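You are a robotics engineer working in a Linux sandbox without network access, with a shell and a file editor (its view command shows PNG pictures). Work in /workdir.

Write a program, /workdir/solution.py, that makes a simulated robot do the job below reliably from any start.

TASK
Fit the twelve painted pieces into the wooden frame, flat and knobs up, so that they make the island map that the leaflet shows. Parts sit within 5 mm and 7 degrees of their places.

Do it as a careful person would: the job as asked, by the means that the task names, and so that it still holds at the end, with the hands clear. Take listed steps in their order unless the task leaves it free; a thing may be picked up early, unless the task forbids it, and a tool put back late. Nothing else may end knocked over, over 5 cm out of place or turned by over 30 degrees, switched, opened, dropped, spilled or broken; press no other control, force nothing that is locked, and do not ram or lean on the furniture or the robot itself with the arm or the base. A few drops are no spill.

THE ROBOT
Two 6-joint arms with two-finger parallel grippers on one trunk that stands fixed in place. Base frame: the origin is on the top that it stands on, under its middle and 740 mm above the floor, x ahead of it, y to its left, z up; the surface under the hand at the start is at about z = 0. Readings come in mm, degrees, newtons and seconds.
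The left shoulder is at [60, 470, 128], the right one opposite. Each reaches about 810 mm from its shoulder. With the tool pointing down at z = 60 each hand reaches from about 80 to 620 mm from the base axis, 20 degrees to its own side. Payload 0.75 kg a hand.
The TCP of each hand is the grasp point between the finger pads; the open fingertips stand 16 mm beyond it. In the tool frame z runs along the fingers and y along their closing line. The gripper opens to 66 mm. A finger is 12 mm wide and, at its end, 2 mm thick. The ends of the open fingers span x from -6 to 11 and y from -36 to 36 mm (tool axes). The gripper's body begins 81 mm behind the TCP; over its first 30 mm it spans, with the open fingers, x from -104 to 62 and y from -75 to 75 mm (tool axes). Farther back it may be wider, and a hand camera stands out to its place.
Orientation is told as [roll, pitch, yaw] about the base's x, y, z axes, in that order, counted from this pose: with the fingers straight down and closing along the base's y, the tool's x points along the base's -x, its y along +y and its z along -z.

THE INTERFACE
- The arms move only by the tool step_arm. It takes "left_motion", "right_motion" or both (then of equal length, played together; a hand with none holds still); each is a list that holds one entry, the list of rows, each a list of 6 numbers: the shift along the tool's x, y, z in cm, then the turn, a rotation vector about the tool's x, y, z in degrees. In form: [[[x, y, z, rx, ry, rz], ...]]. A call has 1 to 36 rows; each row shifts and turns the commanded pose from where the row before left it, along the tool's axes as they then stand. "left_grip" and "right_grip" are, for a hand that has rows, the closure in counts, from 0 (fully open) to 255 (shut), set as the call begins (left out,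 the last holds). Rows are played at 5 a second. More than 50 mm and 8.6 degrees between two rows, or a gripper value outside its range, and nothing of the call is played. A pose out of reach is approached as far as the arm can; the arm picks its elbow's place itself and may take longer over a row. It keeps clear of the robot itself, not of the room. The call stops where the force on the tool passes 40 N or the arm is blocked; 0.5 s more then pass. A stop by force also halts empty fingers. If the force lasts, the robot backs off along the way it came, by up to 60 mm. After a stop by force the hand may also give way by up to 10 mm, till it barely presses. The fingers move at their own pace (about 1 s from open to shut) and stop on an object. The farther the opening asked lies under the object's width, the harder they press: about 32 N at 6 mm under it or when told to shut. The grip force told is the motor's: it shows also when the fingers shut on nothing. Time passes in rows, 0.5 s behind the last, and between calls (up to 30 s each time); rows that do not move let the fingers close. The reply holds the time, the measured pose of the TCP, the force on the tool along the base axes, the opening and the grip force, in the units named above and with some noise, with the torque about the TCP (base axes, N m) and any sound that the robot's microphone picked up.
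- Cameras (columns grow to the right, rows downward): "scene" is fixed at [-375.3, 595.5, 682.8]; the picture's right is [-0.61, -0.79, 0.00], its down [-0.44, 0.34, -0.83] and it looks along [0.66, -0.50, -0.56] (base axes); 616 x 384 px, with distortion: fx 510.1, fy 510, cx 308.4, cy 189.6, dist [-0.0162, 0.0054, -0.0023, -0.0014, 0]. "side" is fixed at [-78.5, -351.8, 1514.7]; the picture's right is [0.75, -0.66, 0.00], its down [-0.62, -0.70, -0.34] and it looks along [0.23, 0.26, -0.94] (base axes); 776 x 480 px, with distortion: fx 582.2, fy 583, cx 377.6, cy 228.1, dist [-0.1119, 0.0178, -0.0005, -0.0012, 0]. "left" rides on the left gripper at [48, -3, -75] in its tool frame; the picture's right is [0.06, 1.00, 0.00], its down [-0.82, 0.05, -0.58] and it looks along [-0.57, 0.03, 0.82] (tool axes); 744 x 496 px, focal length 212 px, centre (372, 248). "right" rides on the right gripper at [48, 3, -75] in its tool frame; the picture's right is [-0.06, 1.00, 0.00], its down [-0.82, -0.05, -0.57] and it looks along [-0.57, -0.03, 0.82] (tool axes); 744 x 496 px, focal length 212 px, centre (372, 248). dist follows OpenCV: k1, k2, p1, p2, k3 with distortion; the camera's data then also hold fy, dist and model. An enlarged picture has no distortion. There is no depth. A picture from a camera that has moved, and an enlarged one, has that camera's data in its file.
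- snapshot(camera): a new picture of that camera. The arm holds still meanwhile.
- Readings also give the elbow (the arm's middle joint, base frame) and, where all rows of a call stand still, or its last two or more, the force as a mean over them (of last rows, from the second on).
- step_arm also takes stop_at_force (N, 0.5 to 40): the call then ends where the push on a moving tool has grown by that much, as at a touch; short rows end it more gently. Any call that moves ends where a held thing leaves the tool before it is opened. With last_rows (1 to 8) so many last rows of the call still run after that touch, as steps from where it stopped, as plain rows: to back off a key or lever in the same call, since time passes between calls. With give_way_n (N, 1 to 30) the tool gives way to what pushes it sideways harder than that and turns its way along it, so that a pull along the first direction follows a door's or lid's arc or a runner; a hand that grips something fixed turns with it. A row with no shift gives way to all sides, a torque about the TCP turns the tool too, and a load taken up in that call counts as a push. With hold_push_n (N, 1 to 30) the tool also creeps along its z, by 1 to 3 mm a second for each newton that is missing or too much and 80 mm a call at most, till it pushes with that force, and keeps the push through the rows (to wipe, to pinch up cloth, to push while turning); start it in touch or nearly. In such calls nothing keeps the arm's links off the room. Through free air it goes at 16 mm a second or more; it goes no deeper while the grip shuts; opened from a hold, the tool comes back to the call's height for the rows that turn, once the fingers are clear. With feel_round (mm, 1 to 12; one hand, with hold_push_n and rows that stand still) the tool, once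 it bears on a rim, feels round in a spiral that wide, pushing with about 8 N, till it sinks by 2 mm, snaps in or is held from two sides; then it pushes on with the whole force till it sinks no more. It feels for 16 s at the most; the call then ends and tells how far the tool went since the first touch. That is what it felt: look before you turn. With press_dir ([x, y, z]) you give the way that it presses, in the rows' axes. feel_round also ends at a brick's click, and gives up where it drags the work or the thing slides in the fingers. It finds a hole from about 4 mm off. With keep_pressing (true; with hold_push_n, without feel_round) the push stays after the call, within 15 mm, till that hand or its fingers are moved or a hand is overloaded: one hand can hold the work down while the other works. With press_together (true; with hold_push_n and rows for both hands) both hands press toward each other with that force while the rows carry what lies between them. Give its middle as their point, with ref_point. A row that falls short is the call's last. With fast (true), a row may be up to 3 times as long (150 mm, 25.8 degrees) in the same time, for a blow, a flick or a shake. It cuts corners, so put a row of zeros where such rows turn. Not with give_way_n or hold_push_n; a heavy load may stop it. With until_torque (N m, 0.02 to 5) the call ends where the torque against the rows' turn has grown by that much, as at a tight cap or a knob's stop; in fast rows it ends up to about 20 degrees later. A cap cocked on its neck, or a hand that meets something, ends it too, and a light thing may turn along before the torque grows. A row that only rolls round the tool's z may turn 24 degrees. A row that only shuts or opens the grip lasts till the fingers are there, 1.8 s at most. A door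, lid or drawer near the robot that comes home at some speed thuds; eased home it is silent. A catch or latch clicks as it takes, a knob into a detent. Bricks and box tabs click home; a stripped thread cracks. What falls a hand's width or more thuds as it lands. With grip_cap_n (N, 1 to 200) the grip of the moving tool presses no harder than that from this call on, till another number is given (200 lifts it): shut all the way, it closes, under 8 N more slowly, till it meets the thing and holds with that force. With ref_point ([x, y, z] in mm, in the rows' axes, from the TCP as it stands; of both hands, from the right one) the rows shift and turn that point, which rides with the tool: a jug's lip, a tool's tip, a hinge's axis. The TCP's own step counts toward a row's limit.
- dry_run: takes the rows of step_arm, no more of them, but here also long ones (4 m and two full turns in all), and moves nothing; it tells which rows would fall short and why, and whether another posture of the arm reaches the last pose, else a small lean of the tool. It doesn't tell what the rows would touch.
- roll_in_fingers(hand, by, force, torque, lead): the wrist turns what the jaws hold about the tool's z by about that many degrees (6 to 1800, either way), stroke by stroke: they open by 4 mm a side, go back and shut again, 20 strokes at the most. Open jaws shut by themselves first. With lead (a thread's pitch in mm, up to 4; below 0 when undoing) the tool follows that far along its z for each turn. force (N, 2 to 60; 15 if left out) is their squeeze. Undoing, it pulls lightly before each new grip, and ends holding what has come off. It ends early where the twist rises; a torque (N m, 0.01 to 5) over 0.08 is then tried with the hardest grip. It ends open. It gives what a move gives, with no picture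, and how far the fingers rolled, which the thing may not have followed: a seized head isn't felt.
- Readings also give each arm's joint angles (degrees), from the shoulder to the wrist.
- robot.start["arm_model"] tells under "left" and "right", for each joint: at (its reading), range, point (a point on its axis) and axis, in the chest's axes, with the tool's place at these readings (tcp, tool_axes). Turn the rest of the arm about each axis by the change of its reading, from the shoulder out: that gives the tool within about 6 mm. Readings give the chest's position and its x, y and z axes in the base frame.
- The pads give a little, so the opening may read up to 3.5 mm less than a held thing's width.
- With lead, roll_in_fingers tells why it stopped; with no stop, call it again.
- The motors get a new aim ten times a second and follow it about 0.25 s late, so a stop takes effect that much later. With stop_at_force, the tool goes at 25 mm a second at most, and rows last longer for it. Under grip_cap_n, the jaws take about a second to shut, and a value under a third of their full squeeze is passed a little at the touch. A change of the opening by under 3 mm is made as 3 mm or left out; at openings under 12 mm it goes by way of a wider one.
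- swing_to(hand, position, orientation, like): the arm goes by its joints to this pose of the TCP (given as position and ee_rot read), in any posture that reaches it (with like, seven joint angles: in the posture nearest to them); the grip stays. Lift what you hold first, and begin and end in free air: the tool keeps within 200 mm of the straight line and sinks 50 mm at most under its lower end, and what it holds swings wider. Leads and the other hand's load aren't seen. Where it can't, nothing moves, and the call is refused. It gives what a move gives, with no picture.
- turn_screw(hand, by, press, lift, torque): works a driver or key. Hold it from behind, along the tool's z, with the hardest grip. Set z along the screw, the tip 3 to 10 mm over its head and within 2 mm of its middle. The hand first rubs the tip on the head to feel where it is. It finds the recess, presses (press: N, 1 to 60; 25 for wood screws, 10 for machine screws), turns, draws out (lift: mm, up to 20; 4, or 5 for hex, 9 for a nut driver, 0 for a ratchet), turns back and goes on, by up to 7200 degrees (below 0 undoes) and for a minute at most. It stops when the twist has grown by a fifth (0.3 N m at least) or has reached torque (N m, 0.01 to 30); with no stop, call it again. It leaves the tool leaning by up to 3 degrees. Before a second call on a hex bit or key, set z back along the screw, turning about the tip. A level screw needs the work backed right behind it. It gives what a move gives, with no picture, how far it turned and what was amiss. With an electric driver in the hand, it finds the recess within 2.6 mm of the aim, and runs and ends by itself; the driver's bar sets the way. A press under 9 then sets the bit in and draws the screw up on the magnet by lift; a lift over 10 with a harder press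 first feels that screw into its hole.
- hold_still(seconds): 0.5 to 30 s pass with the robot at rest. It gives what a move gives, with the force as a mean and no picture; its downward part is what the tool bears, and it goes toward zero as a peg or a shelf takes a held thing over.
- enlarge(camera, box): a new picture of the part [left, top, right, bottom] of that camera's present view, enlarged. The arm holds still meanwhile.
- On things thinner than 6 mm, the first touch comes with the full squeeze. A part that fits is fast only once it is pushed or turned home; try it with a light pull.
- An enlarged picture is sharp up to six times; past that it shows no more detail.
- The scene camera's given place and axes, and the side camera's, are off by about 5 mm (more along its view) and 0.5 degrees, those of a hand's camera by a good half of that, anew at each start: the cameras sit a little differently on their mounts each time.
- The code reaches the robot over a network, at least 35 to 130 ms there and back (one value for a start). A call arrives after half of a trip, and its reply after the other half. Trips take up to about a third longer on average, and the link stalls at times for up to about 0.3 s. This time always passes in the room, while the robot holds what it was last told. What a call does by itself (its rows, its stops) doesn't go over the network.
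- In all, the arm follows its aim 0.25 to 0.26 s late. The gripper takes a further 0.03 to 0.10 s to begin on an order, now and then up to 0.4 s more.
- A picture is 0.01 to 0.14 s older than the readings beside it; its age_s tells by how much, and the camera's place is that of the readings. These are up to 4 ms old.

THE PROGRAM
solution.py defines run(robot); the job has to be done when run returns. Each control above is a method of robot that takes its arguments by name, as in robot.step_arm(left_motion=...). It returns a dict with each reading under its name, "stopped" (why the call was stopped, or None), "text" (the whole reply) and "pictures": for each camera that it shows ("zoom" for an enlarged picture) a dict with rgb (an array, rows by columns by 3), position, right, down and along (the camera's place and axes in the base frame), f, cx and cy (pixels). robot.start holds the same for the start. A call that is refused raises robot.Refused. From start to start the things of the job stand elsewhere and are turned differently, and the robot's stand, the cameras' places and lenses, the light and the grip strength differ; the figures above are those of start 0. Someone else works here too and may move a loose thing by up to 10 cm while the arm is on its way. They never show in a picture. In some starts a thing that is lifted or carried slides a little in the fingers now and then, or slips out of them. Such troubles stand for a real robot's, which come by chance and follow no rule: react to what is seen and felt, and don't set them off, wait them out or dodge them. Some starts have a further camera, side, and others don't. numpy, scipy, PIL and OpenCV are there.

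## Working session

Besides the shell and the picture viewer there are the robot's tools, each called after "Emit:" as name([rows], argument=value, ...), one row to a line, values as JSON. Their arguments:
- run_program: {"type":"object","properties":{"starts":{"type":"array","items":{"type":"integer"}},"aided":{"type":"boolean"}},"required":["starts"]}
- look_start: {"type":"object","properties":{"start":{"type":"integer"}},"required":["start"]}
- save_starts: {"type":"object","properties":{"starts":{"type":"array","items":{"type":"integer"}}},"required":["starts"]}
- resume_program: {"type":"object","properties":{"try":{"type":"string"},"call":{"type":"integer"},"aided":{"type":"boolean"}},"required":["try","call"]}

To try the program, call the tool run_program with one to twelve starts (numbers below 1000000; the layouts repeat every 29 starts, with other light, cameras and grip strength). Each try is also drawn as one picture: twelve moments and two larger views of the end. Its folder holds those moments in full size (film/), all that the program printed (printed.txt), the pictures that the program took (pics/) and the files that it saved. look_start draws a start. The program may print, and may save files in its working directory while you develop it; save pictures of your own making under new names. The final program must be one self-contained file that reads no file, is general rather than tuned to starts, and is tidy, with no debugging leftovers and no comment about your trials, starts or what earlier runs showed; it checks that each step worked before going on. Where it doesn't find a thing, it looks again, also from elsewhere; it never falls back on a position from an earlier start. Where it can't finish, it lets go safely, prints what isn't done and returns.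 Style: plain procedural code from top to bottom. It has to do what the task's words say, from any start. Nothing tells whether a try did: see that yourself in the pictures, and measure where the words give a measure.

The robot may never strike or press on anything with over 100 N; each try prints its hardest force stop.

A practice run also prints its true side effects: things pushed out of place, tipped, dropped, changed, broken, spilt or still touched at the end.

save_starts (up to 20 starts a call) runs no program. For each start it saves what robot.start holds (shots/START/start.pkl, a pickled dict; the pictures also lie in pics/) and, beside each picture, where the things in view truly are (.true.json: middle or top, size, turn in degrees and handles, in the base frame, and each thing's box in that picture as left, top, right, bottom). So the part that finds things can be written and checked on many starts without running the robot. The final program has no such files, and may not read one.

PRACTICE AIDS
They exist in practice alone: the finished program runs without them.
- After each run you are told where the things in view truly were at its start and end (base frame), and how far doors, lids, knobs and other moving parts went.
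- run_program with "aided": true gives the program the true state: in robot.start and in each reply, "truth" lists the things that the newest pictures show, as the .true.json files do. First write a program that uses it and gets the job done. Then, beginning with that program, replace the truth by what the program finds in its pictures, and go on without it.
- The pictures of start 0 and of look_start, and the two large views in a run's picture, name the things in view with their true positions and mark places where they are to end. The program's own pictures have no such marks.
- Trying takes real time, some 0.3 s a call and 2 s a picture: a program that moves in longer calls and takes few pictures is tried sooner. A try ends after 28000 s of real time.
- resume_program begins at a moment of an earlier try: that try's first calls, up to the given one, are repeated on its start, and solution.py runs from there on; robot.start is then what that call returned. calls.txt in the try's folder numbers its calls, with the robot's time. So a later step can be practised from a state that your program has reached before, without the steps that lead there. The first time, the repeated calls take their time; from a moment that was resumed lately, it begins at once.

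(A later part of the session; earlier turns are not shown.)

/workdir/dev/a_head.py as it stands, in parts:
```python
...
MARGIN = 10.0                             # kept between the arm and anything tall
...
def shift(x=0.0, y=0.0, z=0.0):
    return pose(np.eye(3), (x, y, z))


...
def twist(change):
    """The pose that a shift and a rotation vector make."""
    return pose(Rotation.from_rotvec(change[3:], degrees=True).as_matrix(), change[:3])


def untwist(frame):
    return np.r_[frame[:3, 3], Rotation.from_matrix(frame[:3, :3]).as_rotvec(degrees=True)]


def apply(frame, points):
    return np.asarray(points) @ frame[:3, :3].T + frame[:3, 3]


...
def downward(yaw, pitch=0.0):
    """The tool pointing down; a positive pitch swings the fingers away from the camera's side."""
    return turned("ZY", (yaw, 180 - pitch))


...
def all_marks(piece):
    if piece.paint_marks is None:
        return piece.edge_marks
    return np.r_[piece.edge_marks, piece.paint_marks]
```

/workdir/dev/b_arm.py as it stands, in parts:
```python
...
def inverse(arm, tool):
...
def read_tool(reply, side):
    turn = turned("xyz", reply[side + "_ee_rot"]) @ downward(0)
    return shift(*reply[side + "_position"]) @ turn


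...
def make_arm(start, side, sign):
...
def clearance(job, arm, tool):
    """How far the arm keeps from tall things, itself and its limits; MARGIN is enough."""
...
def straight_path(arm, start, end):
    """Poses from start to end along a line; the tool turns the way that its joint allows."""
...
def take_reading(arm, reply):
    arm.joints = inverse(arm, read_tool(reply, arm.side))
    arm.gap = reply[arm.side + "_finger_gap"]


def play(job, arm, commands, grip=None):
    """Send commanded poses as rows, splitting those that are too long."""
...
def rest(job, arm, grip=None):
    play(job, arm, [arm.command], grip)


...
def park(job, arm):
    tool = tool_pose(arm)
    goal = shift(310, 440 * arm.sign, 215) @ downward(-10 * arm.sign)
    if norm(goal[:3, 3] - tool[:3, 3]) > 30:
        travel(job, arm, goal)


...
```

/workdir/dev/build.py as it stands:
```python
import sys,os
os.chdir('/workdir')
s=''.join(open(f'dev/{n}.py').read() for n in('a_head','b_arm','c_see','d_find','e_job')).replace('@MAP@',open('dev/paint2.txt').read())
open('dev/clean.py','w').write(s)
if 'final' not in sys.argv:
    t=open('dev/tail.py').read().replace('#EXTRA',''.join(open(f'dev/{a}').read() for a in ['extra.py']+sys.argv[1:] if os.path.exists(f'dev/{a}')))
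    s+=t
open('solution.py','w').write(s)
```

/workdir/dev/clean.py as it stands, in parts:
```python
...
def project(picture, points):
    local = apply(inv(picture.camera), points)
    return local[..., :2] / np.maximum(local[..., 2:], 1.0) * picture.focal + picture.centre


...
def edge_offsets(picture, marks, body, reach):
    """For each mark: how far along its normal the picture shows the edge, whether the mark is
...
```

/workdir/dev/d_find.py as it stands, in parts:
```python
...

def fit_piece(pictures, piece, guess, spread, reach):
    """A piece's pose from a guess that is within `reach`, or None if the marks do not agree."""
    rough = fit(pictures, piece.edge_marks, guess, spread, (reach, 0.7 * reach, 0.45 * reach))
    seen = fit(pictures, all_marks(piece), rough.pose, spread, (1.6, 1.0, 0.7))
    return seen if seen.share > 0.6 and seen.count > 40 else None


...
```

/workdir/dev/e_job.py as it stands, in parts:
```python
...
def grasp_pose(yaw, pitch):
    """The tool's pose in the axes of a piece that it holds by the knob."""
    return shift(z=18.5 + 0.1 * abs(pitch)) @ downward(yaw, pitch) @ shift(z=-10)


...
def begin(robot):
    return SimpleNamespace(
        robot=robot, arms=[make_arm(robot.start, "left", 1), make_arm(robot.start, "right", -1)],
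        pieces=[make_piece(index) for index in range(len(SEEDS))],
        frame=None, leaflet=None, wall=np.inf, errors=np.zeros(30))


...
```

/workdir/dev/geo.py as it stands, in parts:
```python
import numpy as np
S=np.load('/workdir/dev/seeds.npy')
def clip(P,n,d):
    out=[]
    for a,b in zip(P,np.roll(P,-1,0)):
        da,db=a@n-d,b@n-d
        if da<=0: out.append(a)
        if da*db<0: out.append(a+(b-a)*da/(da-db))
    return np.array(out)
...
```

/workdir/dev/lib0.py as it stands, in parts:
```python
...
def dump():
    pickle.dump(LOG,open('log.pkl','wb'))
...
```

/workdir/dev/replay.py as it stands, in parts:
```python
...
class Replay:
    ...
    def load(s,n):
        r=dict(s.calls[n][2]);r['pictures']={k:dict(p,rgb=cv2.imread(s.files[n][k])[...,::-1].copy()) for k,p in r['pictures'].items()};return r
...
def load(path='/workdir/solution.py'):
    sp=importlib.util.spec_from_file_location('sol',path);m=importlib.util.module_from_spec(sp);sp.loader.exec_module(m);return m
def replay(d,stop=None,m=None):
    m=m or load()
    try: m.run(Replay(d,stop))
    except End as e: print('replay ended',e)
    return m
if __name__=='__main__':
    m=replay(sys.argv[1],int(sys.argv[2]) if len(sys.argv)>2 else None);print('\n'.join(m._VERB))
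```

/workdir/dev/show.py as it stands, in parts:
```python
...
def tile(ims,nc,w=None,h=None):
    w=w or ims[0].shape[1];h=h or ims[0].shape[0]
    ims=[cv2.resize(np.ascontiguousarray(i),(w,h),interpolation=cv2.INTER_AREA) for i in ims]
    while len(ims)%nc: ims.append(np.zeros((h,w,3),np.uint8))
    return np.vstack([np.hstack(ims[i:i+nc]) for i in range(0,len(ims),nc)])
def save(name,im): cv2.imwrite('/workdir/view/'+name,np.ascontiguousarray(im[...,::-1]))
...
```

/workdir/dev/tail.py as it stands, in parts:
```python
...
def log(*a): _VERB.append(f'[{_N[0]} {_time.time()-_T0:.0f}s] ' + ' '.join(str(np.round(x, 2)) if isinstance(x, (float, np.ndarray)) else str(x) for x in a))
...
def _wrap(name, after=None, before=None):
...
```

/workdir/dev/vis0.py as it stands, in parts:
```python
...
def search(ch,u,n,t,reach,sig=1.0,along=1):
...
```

View /workdir/runs/012_start0/film.png

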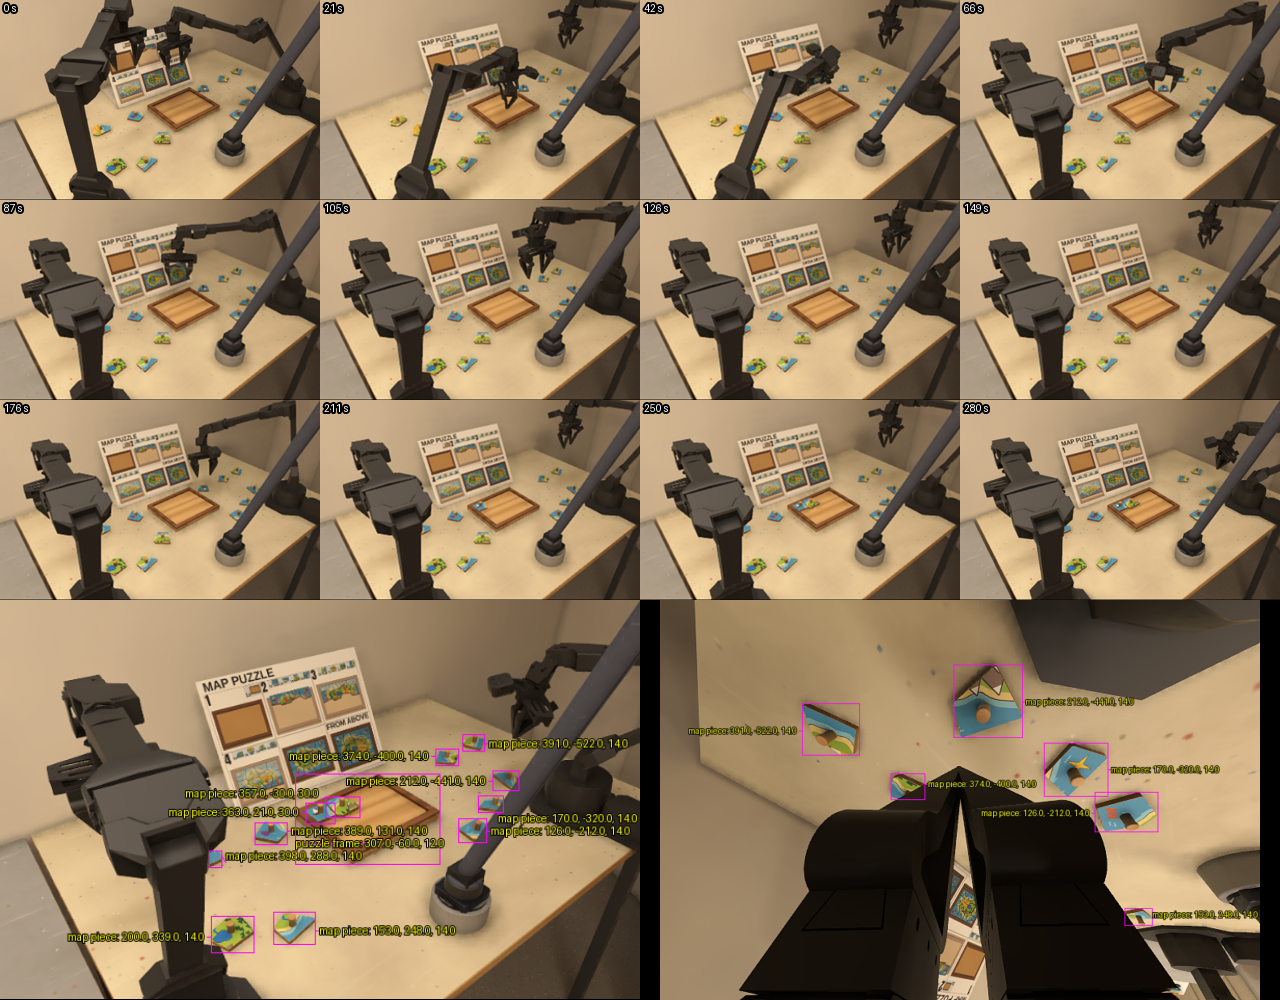

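```bash
cd /workdir && cat > dev/ovl.py <<'E'
import sys;sys.path.insert(0,'/workdir/dev')
from replay import *
from show import *
def overlay(m,picture,marks,body,scale=1,crop=None,im=None):
    if im is None:
        im=(picture.raw/np.percentile(picture.raw,99.5)*255).clip(0,255).astype(np.uint8)
        im[np.isnan(picture.rgb[...,0])]//=2
        im=cv2.resize(im,None,fx=scale,fy=scale,interpolation=cv2.INTER_CUBIC)
    off,seen,found,pix=m.edge_offsets(picture,marks,body,0.7)
    P=(m.project(picture,m.apply(body,marks[:,:3]))+.5)*scale-.5
    for p,o,s,f in zip(P,off,seen,found):
        if not s: continue
        c=(255,0,255) if not f else (255,255,255) if abs(o)<.15 else (255,255,0) if abs(o)<.4 else (255,0,0) if o>0 else (0,0,255)
        cv2.circle(im,(int(p[0]*8),int(p[1]*8)),10,c,-1,cv2.LINE_AA,3)
    return im
def collect(run,stop=None):
    import copy
    m=load();rec=[]
    m._wrap('fit_piece',lambda r,n,pics,piece,g,*a:rec.append((m._N[0],copy.deepcopy(pics[-1]),m.all_marks(piece),r.pose if r else g,piece.index,r and r.share)))
    replay(run,stop,m);return m,rec
if __name__=='__main__':
    want=[int(a) for a in sys.argv[2:]]
    m,rec=collect(sys.argv[1],max(want)+1);ims={}
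    for n,pic,marks,body,i,share in rec:
        if n in want:
            ims[n]=overlay(m,pic,marks,body);cv2.putText(ims[n],f'{n} p{i} {share}',(5,20),0,.6,(255,255,255),2)
    save('a.png',tile(list(ims.values()),2))
E
python3 dev/ovl.py runs/012_start0 198 206 223 239 247 265
```

```text
replay ended 267 step_arm
```

View /workdir/view/a.png

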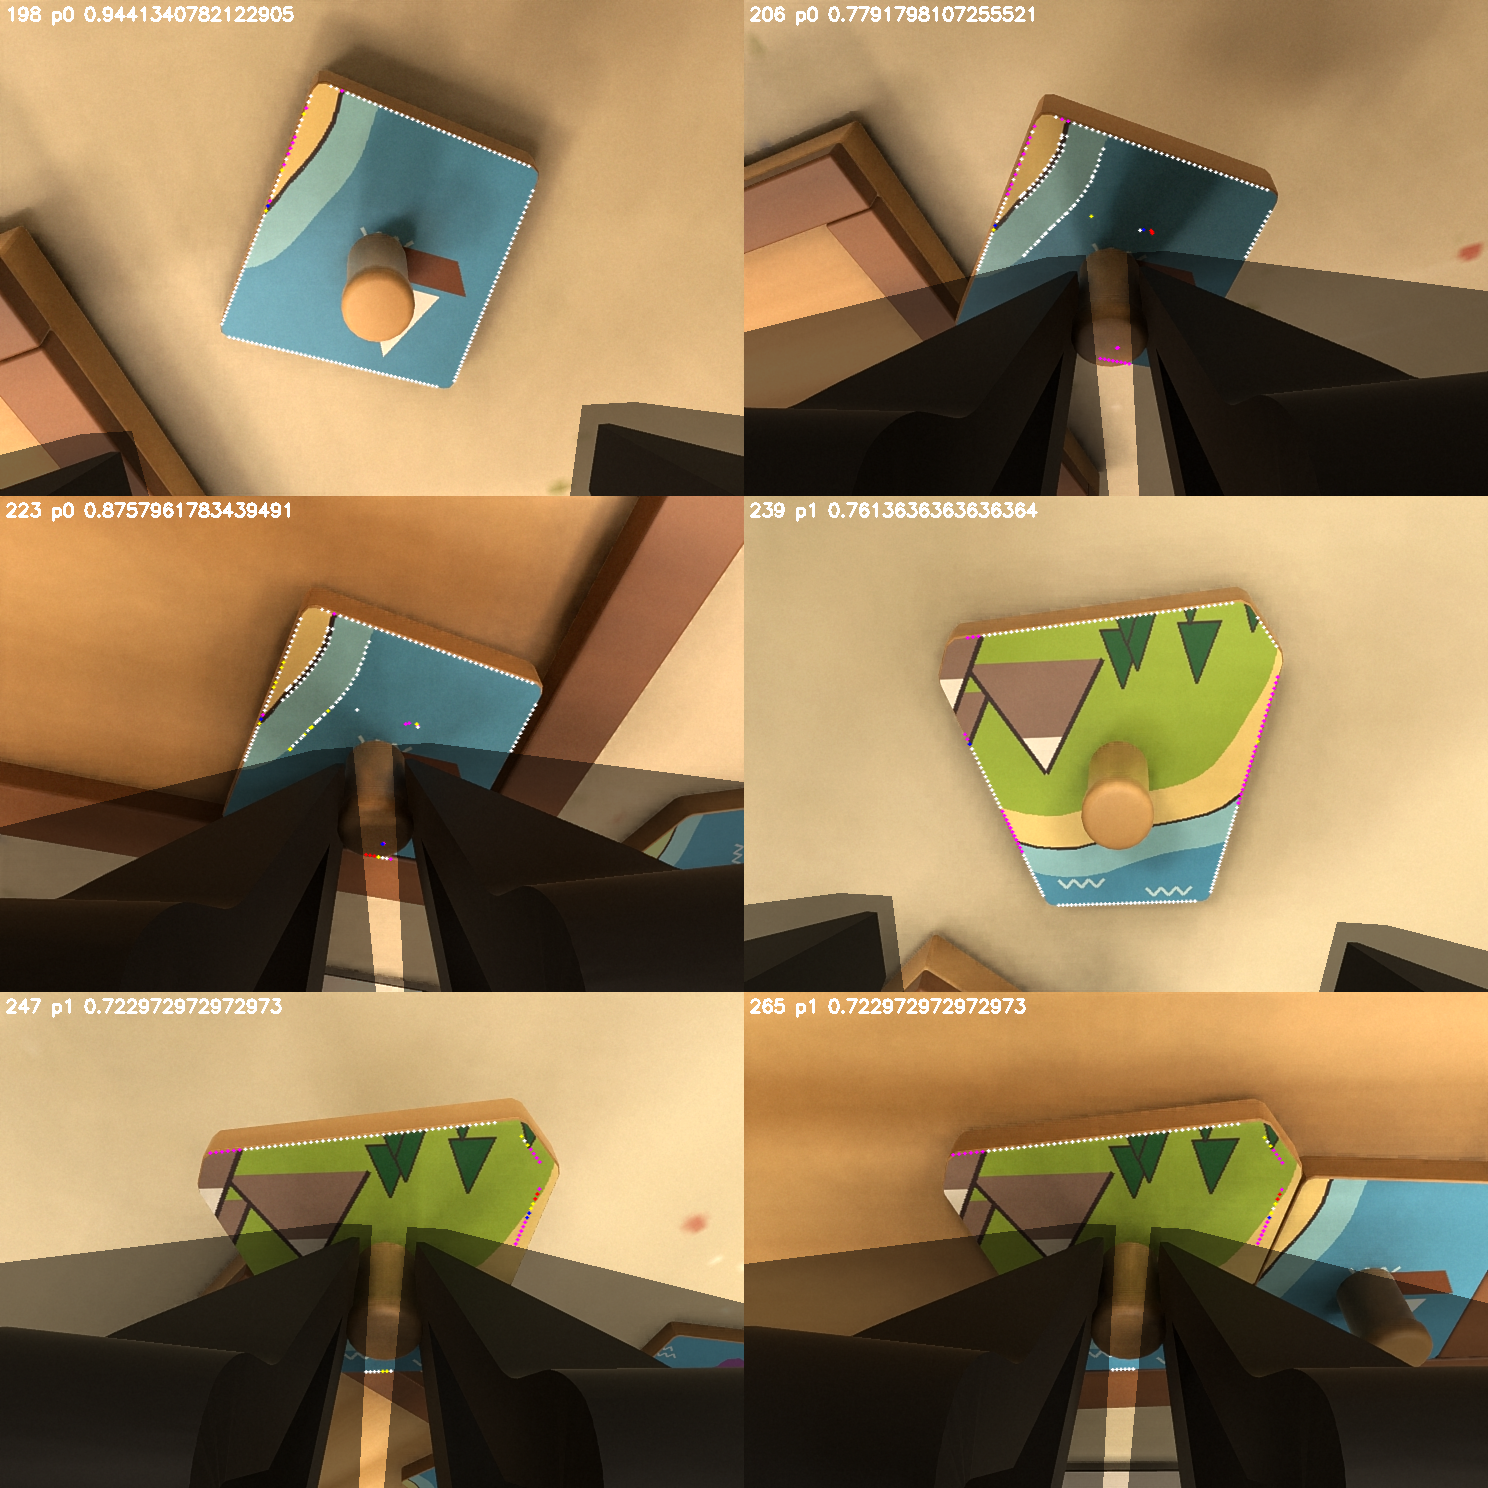

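```bash
cd /workdir && cat > dev/exp1.py <<'E'
def _rows(cmd, poses):
    rows=[]
    for p in poses:
        rows.append((untwist(inv(cmd)@p)/(10,10,10,1,1,1)).tolist()); cmd=p
    return rows
def run(robot):
    job=begin(robot); job.wall=700
    for arm in job.arms: park(job,arm)
    arm=job.arms[1]; out=[]
    # self collision near own base and the pole
    for kind,centre,azs,radii in (('base',arm.shoulder[:2],(0,45,80),np.arange(280,109,-10)),('pole',np.zeros(2),(-30,-75),np.arange(200,49,-10))):
        for az in azs:
            d=np.array([np.cos(np.radians(az)),np.sin(np.radians(az))])
            for yaw in range(-150,151,30):
                for pitch in (0,12,-12,24,-24):
                    p0=centre+radii[0]*d; a0=np.degrees(np.arctan2(*(p0-arm.shoulder[:2])[::-1]))
                    poses=[shift(*(centre+r*d),0)@grasp_pose(a0+yaw,pitch) for r in radii]
                    lead=straight_path(arm,arm.command,shift(z=60)@poses[0])[::3]+[shift(z=60)@poses[0]]
                    r=robot.dry_run(right_motion=[_rows(arm.command,lead+poses)])
                    out.append((kind,az,yaw,pitch,len(lead),poses,r['text']))
    _pickle.dump(out,open('dry.pkl','wb'))
    # stop and resync
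    def probe(name):
        res=[]
        for dx,dy,dz in ((30,0,0),(-30,0,0),(0,30,0),(0,-30,0),(0,0,30),(0,0,-30)):
            play(job,arm,[shift(dx,dy,dz)@arm.command]); rest(job,arm)
            res.append(inverse(arm,arm.command)-arm.joints)
        log(name,np.array(res),np.mean(res,0))
    probe('before')
    for k in range(2):
        before=arm.command
        r=robot.step_arm(right_motion=[[[0,3,0,0,0,0]]*3],stop_at_force=0.5)
        log('stopped',r['stopped'],r['text'],untwist(inv(before)@read_tool(r,'right')))
        take_reading(arm,r); arm.command=read_tool(r,'right')
        probe('after stop')
        goal=shift(310,-440,215)@downward(10)
        r=robot.swing_to(hand='right',position=[310,-440,215],orientation=[0,0,10])
        log(r['text']); take_reading(arm,r); arm.command=goal
        probe('after swing')
    # out of reach
    for g in (0,60,125,200): rest(job,arm,g); rest(job,arm); robot.snapshot(camera='right'); log(g,arm.gap)
E
python3 dev/build.py exp1.py
```

```text
(no output)
```

Emit:
run_program(starts=[0])

```text
start 0: the program ran to its end; ended at 89 s after 353 calls; force stops 0; side effects: none; picture: runs/013_start0/film.png
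truly, at the start (base frame, mm): map piece middle [378.0, -249.0, 14.0], turned 56.0 degrees; map piece middle [213.0, 127.0, 14.0], turned -134.0 degrees; map piece middle [212.0, -441.0, 14.0], turned -15.0 degrees; map piece middle [389.0, 131.0, 14.0], turned 35.0 degrees; map piece middle [374.0, -400.0, 14.0], turned -146.0 degrees; map piece middle [200.0, 339.0, 14.0], turned 96.0 degrees; map piece middle [505.0, 339.0, 14.0], turned 92.0 degrees; map piece middle [391.0, -522.0, 14.0], turned -152.0 degrees; map piece middle [126.0, -212.0, 14.0], turned 90.0 degrees; map piece middle [153.0, 248.0, 14.0], turned -76.0 degrees; map piece middle [398.0, 288.0, 14.0], turned -24.0 degrees; map piece middle [170.0, -320.0, 14.0], turned -142.0 degrees; puzzle frame middle [307.0, -60.0, 12.0], turned -90.0 degrees; map puzzle leaflet middle [564.0, -55.0, 133.0], turned -94.0 degrees
truly, at the end (base frame, mm): map piece middle [378.0, -249.0, 14.0], turned 56.0 degrees; map piece middle [213.0, 127.0, 14.0], turned -134.0 degrees; map piece middle [212.0, -441.0, 14.0], turned -15.0 degrees; map piece middle [389.0, 131.0, 14.0], turned 35.0 degrees; map piece middle [374.0, -400.0, 14.0], turned -146.0 degrees; map piece middle [200.0, 339.0, 14.0], turned 96.0 degrees; map piece middle [505.0, 339.0, 14.0], turned 92.0 degrees; map piece middle [391.0, -522.0, 14.0], turned -152.0 degrees; map piece middle [126.0, -212.0, 14.0], turned 90.0 degrees; map piece middle [153.0, 248.0, 14.0], turned -76.0 degrees; map piece middle [398.0, 288.0, 14.0], turned -24.0 degrees; map piece middle [170.0, -320.0, 14.0], turned -142.0 degrees; model tree middle [287.0, 738.0, 22.0], turned -90.0 degrees; model tree middle [347.0, 738.0, 22.0], turned -90.0 degrees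; model tree middle [227.0, 738.0, 22.0], turned -90.0 degrees; model tree middle [407.0, 738.0, 22.0], turned -90.0 degrees
```

```bash
cd /workdir && cut -c1-330 runs/013_start0/verbose.txt | grep -v "TEXT" | head -120; python3 - <<'E'
import pickle
d=pickle.load(open('/workdir/runs/013_start0/dry.pkl','rb'))
for i in (0,25,200): print(d[i][:5],d[i][6][:900],'\n')
E
```

```text
[289 29s] before [[ 0.56 -0.67 -1.2  -0.99  0.12  0.79]
 [ 1.13  0.17 -0.43 -1.04  0.69  1.26]
 [ 0.88 -0.75 -1.04 -1.02  0.51  1.01]
 [ 0.61  0.05 -0.15 -1.03  0.2   0.73]
 [ 0.77 -0.19 -1.09 -0.99  0.4   0.89]
 [ 0.84 -0.17 -0.23 -1.01 -0.14  0.95]] [ 0.8  -0.26 -0.69 -1.01  0.3   0.94]
[290 30s] stopped stopped in row 1 (right hand): the force on the tool changed by as much as was asked; the commanded pose now lies on the row's line, as far along as the tool got time: 40.8
left_position: [306.4, 439.3, 216.0]
left_ee_rot: [-0.6, -0.7, -10.1]
left_force: [0.6, 0.0, -0.1]
left_moment: [0.01, 0.03, -0.02]
left_finger_gap: 65.9
left_finger_force: 0.1
left_joint angles: [6.5, -21.3, 0.0, 113.9, 0.7, 86.9, -3.6]
left_elbow: [7.0, 476.0, 429.0]
right_position: [302.9, -439.3, 216.3]
right_ee_rot: [1.3, -0.2, 10.0]
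right_force: [0.5, 1.0, -0.8]
right_moment: [-0.04, -0.13, -0.02]
right_finger_gap: 65.9
right_finger_force: 0.1
right_joint angles: [6.1, -21.6, 0.0, 114.1, 1.3, 87.4, -4.0]
right_elbow: [4.9, -476.0, 428.9]
right joints allow a turn about the tool's z of: [180.0, -170.0]
chest position: [0.1, -0.1, 128.0]
chest axes: [[1.0, 0.0, 0.0], [0.0, 1.0, 0.0], [0.0, 0.0, 1.0]]
stopped in row 1 (right hand): the force on the tool changed by as much as was asked; the commanded pose now lies on the row's line, as far along as the tool got [ 1.49  1.65  0.73 -1.02  0.12  0.04]
[302 32s] after stop [[-0.12 -0.73 -0.9  -0.    0.16 -0.02]
 [ 0.2   0.12 -0.04 -0.04  0.65  0.22]
 [ 0.23 -0.59 -0.81  0.    0.32  0.23]
 [ 0.14  0.38  0.01 -0.02  0.67  0.25]
 [ 0.4   0.2  -0.99  0.02  0.97  0.53]
 [ 0.42  0.23  0.06 -0.02  0.47  0.44]] [ 0.21 -0.06 -0.44 -0.01  0.54  0.28]
[303 32s] time: 51.1
left_position: [306.3, 439.4, 216.1]
left_ee_rot: [-0.6, -0.7, -10.1]
left_force: [0.9, 0.9, -0.4]
left_moment: [0.02, 0.05, 0.03]
left_finger_gap: 65.9
left_finger_force: 0.0
left_joint angles: [6.5, -21.3, 0.0, 113.9, 0.7, 86.9, -3.6]
left_elbow: [7.0, 476.0, 429.0]
right_position: [306.7, -440.9, 210.6]
right_ee_rot: [0.4, 0.7, 9.9]
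right_force: [-4.1, -1.1, -2.9]
right_moment: [0.09, -0.02, -0.01]
right_finger_gap: 65.9
right_finger_force: 0.1
right_joint angles: [6.4, -20.3, 0.0, 114.1, 0.4, 87.0, -3.6]
right_elbow: [12.0, -475.0, 429.9]
chest position: [0.1, -0.1, 128.0]
chest axes: [[1.0, 0.0, 0.0], [0.0, 1.0, 0.0], [0.0, 0.0, 1.0]]
[315 34s] after swing [[-0.13  0.22 -0.76 -0.12 -0.23 -0.03]
 [ 0.12  0.88 -0.12 -0.06  0.29  0.02]
 [ 0.61 -0.   -1.02 -0.05  0.12  0.52]
 [-0.07  0.96 -0.07 -0.05  0.03 -0.06]
 [ 0.22  0.84 -0.64 -0.01 -0.02  0.32]
 [ 0.19  0.72  0.34 -0.05 -0.52  0.29]] [ 0.16  0.6  -0.38 -0.05 -0.06  0.18]
[316 34s] stopped stopped in row 1 (right hand): the force on the tool changed by as much as was asked; the commanded pose now lies on the row's line, as far along as the tool got time: 61.7
left_position: [306.3, 439.5, 216.1]
left_ee_rot: [-0.6, -0.7, -10.1]
left_force: [-0.6, -0.1, -0.1]
left_moment: [-0.01, 0.04, 0.01]
left_finger_gap: 65.9
left_finger_force: 0.2
left_joint angles: [6.5, -21.3, 0.0, 113.9, 0.7, 86.9, -3.6]
left_elbow: [7.0, 476.0, 429.0]
right_position: [310.1, -438.8, 212.9]
right_ee_rot: [0.1, 1.0, 10.0]
right_force: [2.4, 0.5, 1.4]
right_moment: [0.0, 0.14, 0.0]
right_finger_gap: 65.9
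right_finger_force: 0.1
right_joint angles: [7.1, -19.5, 0.0, 112.9, 0.0, 87.6, -2.9]
right_elbow: [16.1, -475.1, 430.8]
right joints allow a turn about the tool's z of: [170.0, -170.0]
chest position: [0.1, -0.1, 128.0]
chest axes: [[1.0, 0.0, 0.0], [0.0, 1.0, 0.0], [0.0, 0.0, 1.0]]
stopped in row 1 (right hand): the force on the tool changed by as much as was asked; the commanded pose now lies on the row's line, as far along as the tool got [-0.31  1.16  2.1  -0.1   1.    0.  ]
[328 36s] after stop [[ 0.15 -0.69 -0.87  0.01  0.08  0.15]
 [ 0.32  0.37  0.17 -0.01  0.5   0.32]
 [ 0.32 -0.76 -0.79  0.12  0.32  0.31]
 [ 0.04  0.15 -0.02 -0.02  0.47 -0.06]
 [-0.01 -0.07 -1.04  0.03  0.47 -0.  ]
 [ 0.16 -0.11  0.08 -0.   -0.09  0.16]] [ 0.16 -0.18 -0.41  0.02  0.29  0.15]
[329 36s] time: 72.1
left_position: [306.3, 439.5, 216.1]
left_ee_rot: [-0.6, -0.7, -10.1]
left_force: [-0.1, 0.7, 0.4]
left_moment: [-0.05, -0.02, -0.01]
left_finger_gap: 65.9
left_finger_force: 0.1
left_joint angles: [6.5, -21.4, 0.0, 113.9, 0.7, 86.9, -3.6]
left_elbow: [7.0, 476.0, 429.0]
right_position: [310.4, -439.5, 212.6]
right_ee_rot: [0.1, 0.7, 10.0]
right_force: [3.0, 0.1, 2.2]
right_moment: [0.0, 0.2, -0.01]
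right_finger_gap: 65.9
right_finger_force: 0.1
right_joint angles: [6.9, -19.6, 0.0, 113.1, 0.0, 87.2, -3.1]
right_elbow: [16.1, -474.9, 430.9]
chest position: [0.1, -0.1, 128.0]
chest axes: [[1.0, 0.0, 0.0], [0.0, 1.0, 0.0], [0.0, 0.0, 1.0]]
[341 38s] after swing [[-0.3  -0.04 -1.1  -0.03 -0.05 -0.3 ]
 [ 0.13  0.73 -0.09 -0.06  0.12  0.03]
 [ 0.08 -0.15 -0.88  0.05 -0.08  0.07]
 [-0.31  0.57 -0.32 -0.07  0.19 -0.4 ]
 [-0.04  0.54 -1.18 -0.03  0.41 -0.04]
 [ 0.02  0.5  -0.12 -0.05 -0.29 -0.08]] [-0.07  0.36 -0.61 -0.03  0.05 -0.12]
[344 38s] 0 65.9
[347 39s] 60 50.0
[350 40s] 125 34.0
[353 40s] 200 14.0
[353 40s] end sim time 89.3
('base', 0, -150, 0, 10) right hand would fall short: row 24, 25, 26, 27, 28 (row 24: the arm would meet the robot's body; short by 10.0 mm and 0.0 degrees; no clear posture reaches the last pose from here) 

('base', 0, 0, 0, 3) right hand would fall short: row 19, 20, 21 (row 19: the arm would meet the robot's body; short by 6.0 mm and 0.0 degrees; no clear posture reaches the last pose from here) 

('pole', -30, 60, 0, 8) right hand would fall short: row 19, 20, 21, 22, 23, 24 (row 19: the arm would meet the robot's body; short by 4.0 mm and 0.0 degrees; no clear posture reaches the last pose from here) 
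```

```bash
cd /workdir && cat > /tmp/d1.py <<'E'
import sys;sys.path.insert(0,'/workdir/dev')
from replay import *
m=load();globals().update({k:v for k,v in vars(m).items() if not k.startswith('_') and k not in('run',)})
d=pickle.load(open('/workdir/runs/013_start0/dry.pkl','rb'))
calls=pickle.load(open('/workdir/runs/013_start0/calls.pkl','rb'))
arm=make_arm(calls[0][2],'right',-1);job=SimpleNamespace(wall=700,leaflet=None)
T={}
for kind,az,yaw,pitch,nl,poses,text in d:
    mm=re.search(r'short: row ([\d, ]+)',text)
    short=[int(x) for x in mm.group(1).split(',')] if mm else []
    c=arm.shoulder[:2] if kind=='base' else 0
    R=[norm((p@shift(z=10))[:2,3]-c) for p in poses]
    ok=[r for i,r in enumerate(R) if i+nl+1 not in short]
    mine=[r for p,r in zip(poses,R) if clearance(job,arm,p)>=MARGIN+3]
    why=re.search(r'\(row \d+: (.*?);',text)
    T[kind,az,pitch,yaw]=f"{min(ok) if ok else 999:3.0f}/{min(mine) if mine else 999:3.0f}{' ' if not why or 'body' in why.group(1) else '*'}"
for kind,az in (('base',0),('base',45),('base',80),('pole',-30),('pole',-75)):
    print(kind,az,list(range(-150,151,30)))
    for pitch in (0,12,-12,24,-24): print(f'{pitch:4d}',*[T[kind,az,pitch,y] for y in range(-150,151,30)])
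print({re.sub(r'\d+','',t[-1])[-150:].split('(')[-1] for t in d})
E
python3 /tmp/d1.py
```

```text
base 0 [-150, -120, -90, -60, -30, 0, 30, 60, 90, 120, 150]
   0 160/190  170/150  170/150  170/150  170/140  140/140  160/140  170/150  170/150  170/150  160/190 
  12 150/180  170/140  170/150  180/170  180/160  150/160  170/160  180/170  170/150  170/140  150/180 
 -12 170/210  180/170  170/150  170/140  150/130  130/130  150/130  170/140  170/150  180/170  170/210 
  24 130/180  160/120  170/150  190/180  190/190  200/190  200/190  190/180  170/150  160/120  140/180 
 -24 240/210  190/180  170/150  160/120  140/110  120/110  140/110  160/120  170/150  190/180  240/210 
base 45 [-150, -120, -90, -60, -30, 0, 30, 60, 90, 120, 150]
   0 150/190  180/150  180/150  180/150  160/140  140/140  160/140  180/150  180/160  180/150  160/190 
  12 140/180  170/140  180/150  190/170  180/160  150/160  170/160  190/170  180/150  170/140  150/180 
 -12 170/210  190/170  180/150  170/140  150/130  120/130  140/130  170/140  180/150  190/170  180/210 
  24 120/180  160/120  170/150  190/180  190/190  210/190  200/190  190/180  180/150  160/120  130/180 
 -24 230/210  190/180  180/150  170/120  140/110  120/110  130/110  160/120  180/150  190/180  220/210 
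base 80 [-150, -120, -90, -60, -30, 0, 30, 60, 90, 120, 150]
   0 160/190  170/150  170/160  170/150  160/140  130/140  160/140  170/150  170/160  170/150  160/190 
  12 150/180  170/140  170/150  180/170  170/160  170/160  170/160  170/170  170/150  160/140  140/180 
 -12 170/210  170/170  170/150  160/140  150/130  120/130  150/130  170/140  170/150  180/170  170/210 
  24 130/180  160/120  170/150  190/180  190/190  200/190  190/190  180/180  160/150  150/120  130/180 
 -24 230/210  180/180  160/150  160/120  130/110  110/110  130/110  160/120  180/150  190/180  240/210 
pole -30 [-150, -120, -90, -60, -30, 0, 30, 60, 90, 120, 150]
   0 100/100   70/110   80/110   90/100  100/120  100/120   90/100  110/180  120/180   90/110  100/120 
  12 100/130   90/130  110/130  100/120  110/130  100/120   90/100   80/150   90/150   80/110  100/110 
 -12  90/100   70/100   60/100   80/100  100/110  100/120  100/130  130/200  150/999  100/120  110/130 
  24 120/150  110/170  130/170  110/150  110/130  100/100   80/100   60/120   50/120   80/110  100/100 
 -24  90/100   70/100   60/100   80/100  100/100  110/120  120/150  170/999  180/999  110/150  110/130 
pole -75 [-150, -120, -90, -60, -30, 0, 30, 60, 90, 120, 150]
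   0  80/110  100/100  110/120  110/120   90/110  120/180  130/180   90/100  110/120  110/120  100/100 
  12 100/130  100/130  110/120  100/110   90/110   90/150  100/150   90/100  100/120  110/130  100/120 
 -12  70/100   90/100  100/120  110/130  100/120  140/999  150/200  100/130  110/120  100/110   90/100 
  24 130/170  120/150  110/120  100/100   80/110   60/120   60/120   80/100  100/100  110/130  110/150 
 -24  70/100   90/100  100/100  110/130  120/150  180/999  170/999  120/150  110/120  100/100   90/100 
{'every row is in reach', "row : the arm would meet the robot's body; short by . mm and . degrees; no clear posture reaches the last pose from here)", 'hort by . mm and . degrees; no clear posture reaches the last pose from here; it does with the tool turned by [., -., -.] degrees about the base axes)'}
```

```bash
cd /workdir && cat > /tmp/f1.py <<'E'
import sys;sys.path.insert(0,'/workdir/dev')
from replay import *
from show import *
m=load();globals().update({k:v for k,v in vars(m).items() if not k.startswith('_') and k not in('run',)})
R=Replay('/workdir/runs/013_start0')
arm=make_arm(R.start,'right',-1);arm.mount=arm.mount@twist(np.array([0.91,-0.35,-1.15,-0.01,-0.24,-0.08]))
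ims=[]
F=eval(sys.argv[1])
for n,gap in ((344,65.9),(347,50),(350,34),(353,14)):
    s=R.load(n)['pictures']['right'];im=((s['rgb']/255)**.5*255).astype(np.uint8)
    pic=SimpleNamespace(camera=arm.mount,focal=s['f'],centre=np.array([s['cx'],s['cy']])-.5)
    f=np.array(F)+(0,gap/2,0);P=project(pic,np.r_[f,f[::-1]*(1,-1,1)])
    cv2.polylines(im,[np.round(P).astype(np.int32)],True,(255,0,0),1)
    ims.append(im)
save('a.png',tile(ims,2))
E
python3 /tmp/f1.py "[(-140,-2,16),(11,-2,16),(11,5,16),(-10,115,16),(-10,400,16),(-900,400,16)]"
```

```text
(no output)
```

View /workdir/view/a.png

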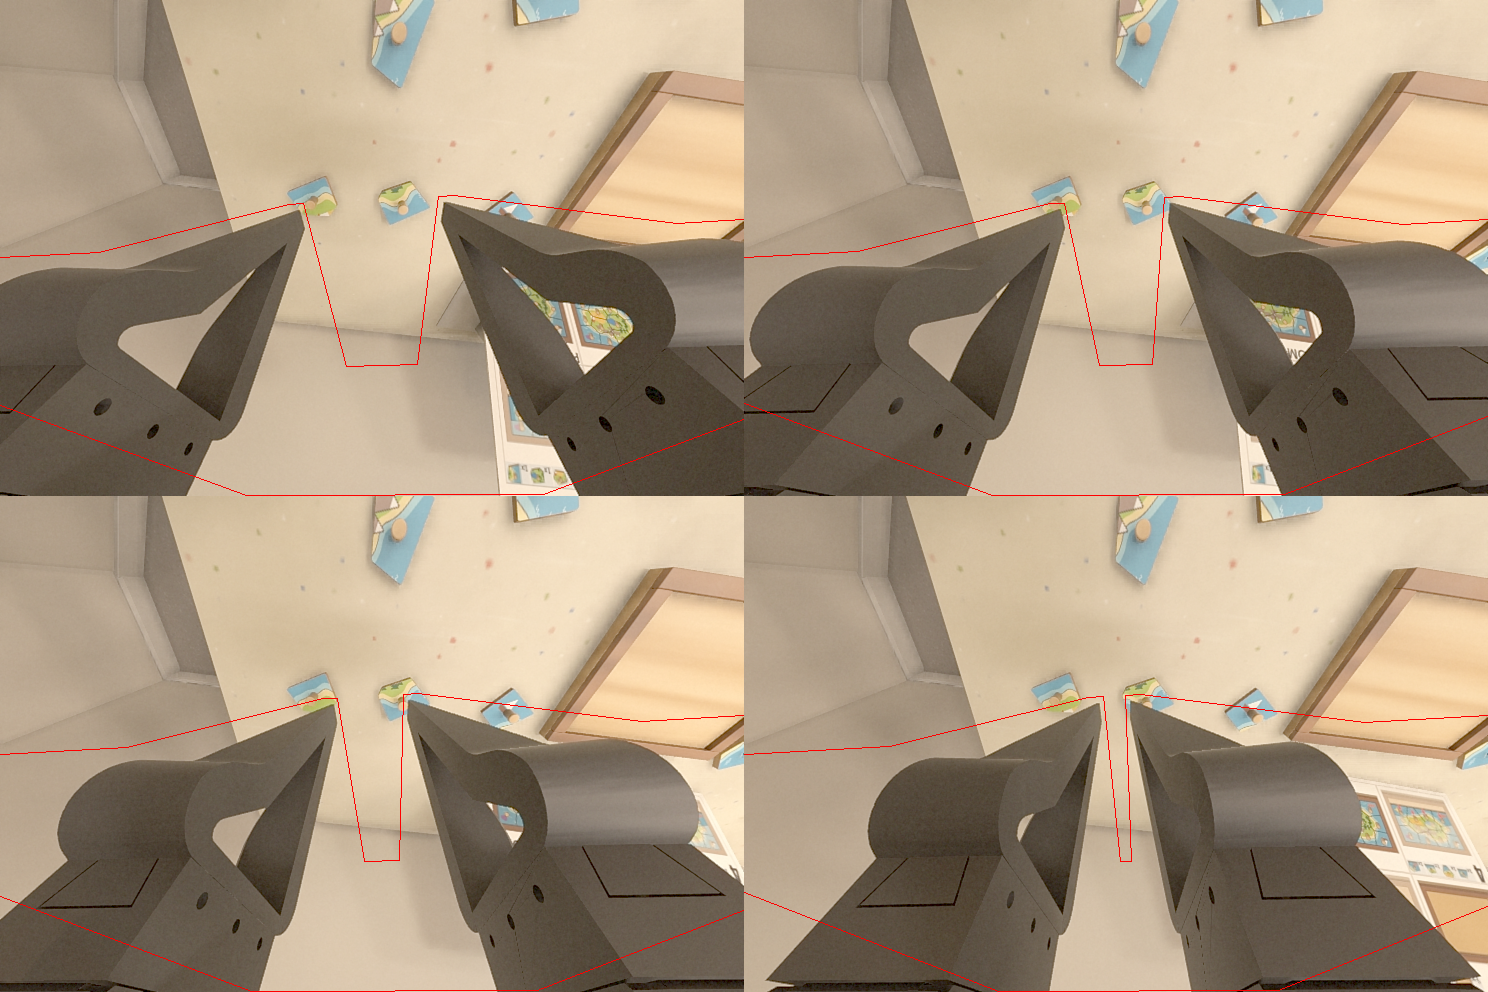

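```bash
cd /workdir && python3 /tmp/f1.py "[(-140,-2,16),(9.5,-2,16),(9.5,3,16),(-20,66,16),(-20,3000,16),(-3000,3000,16)]"
```

```text
(no output)
```

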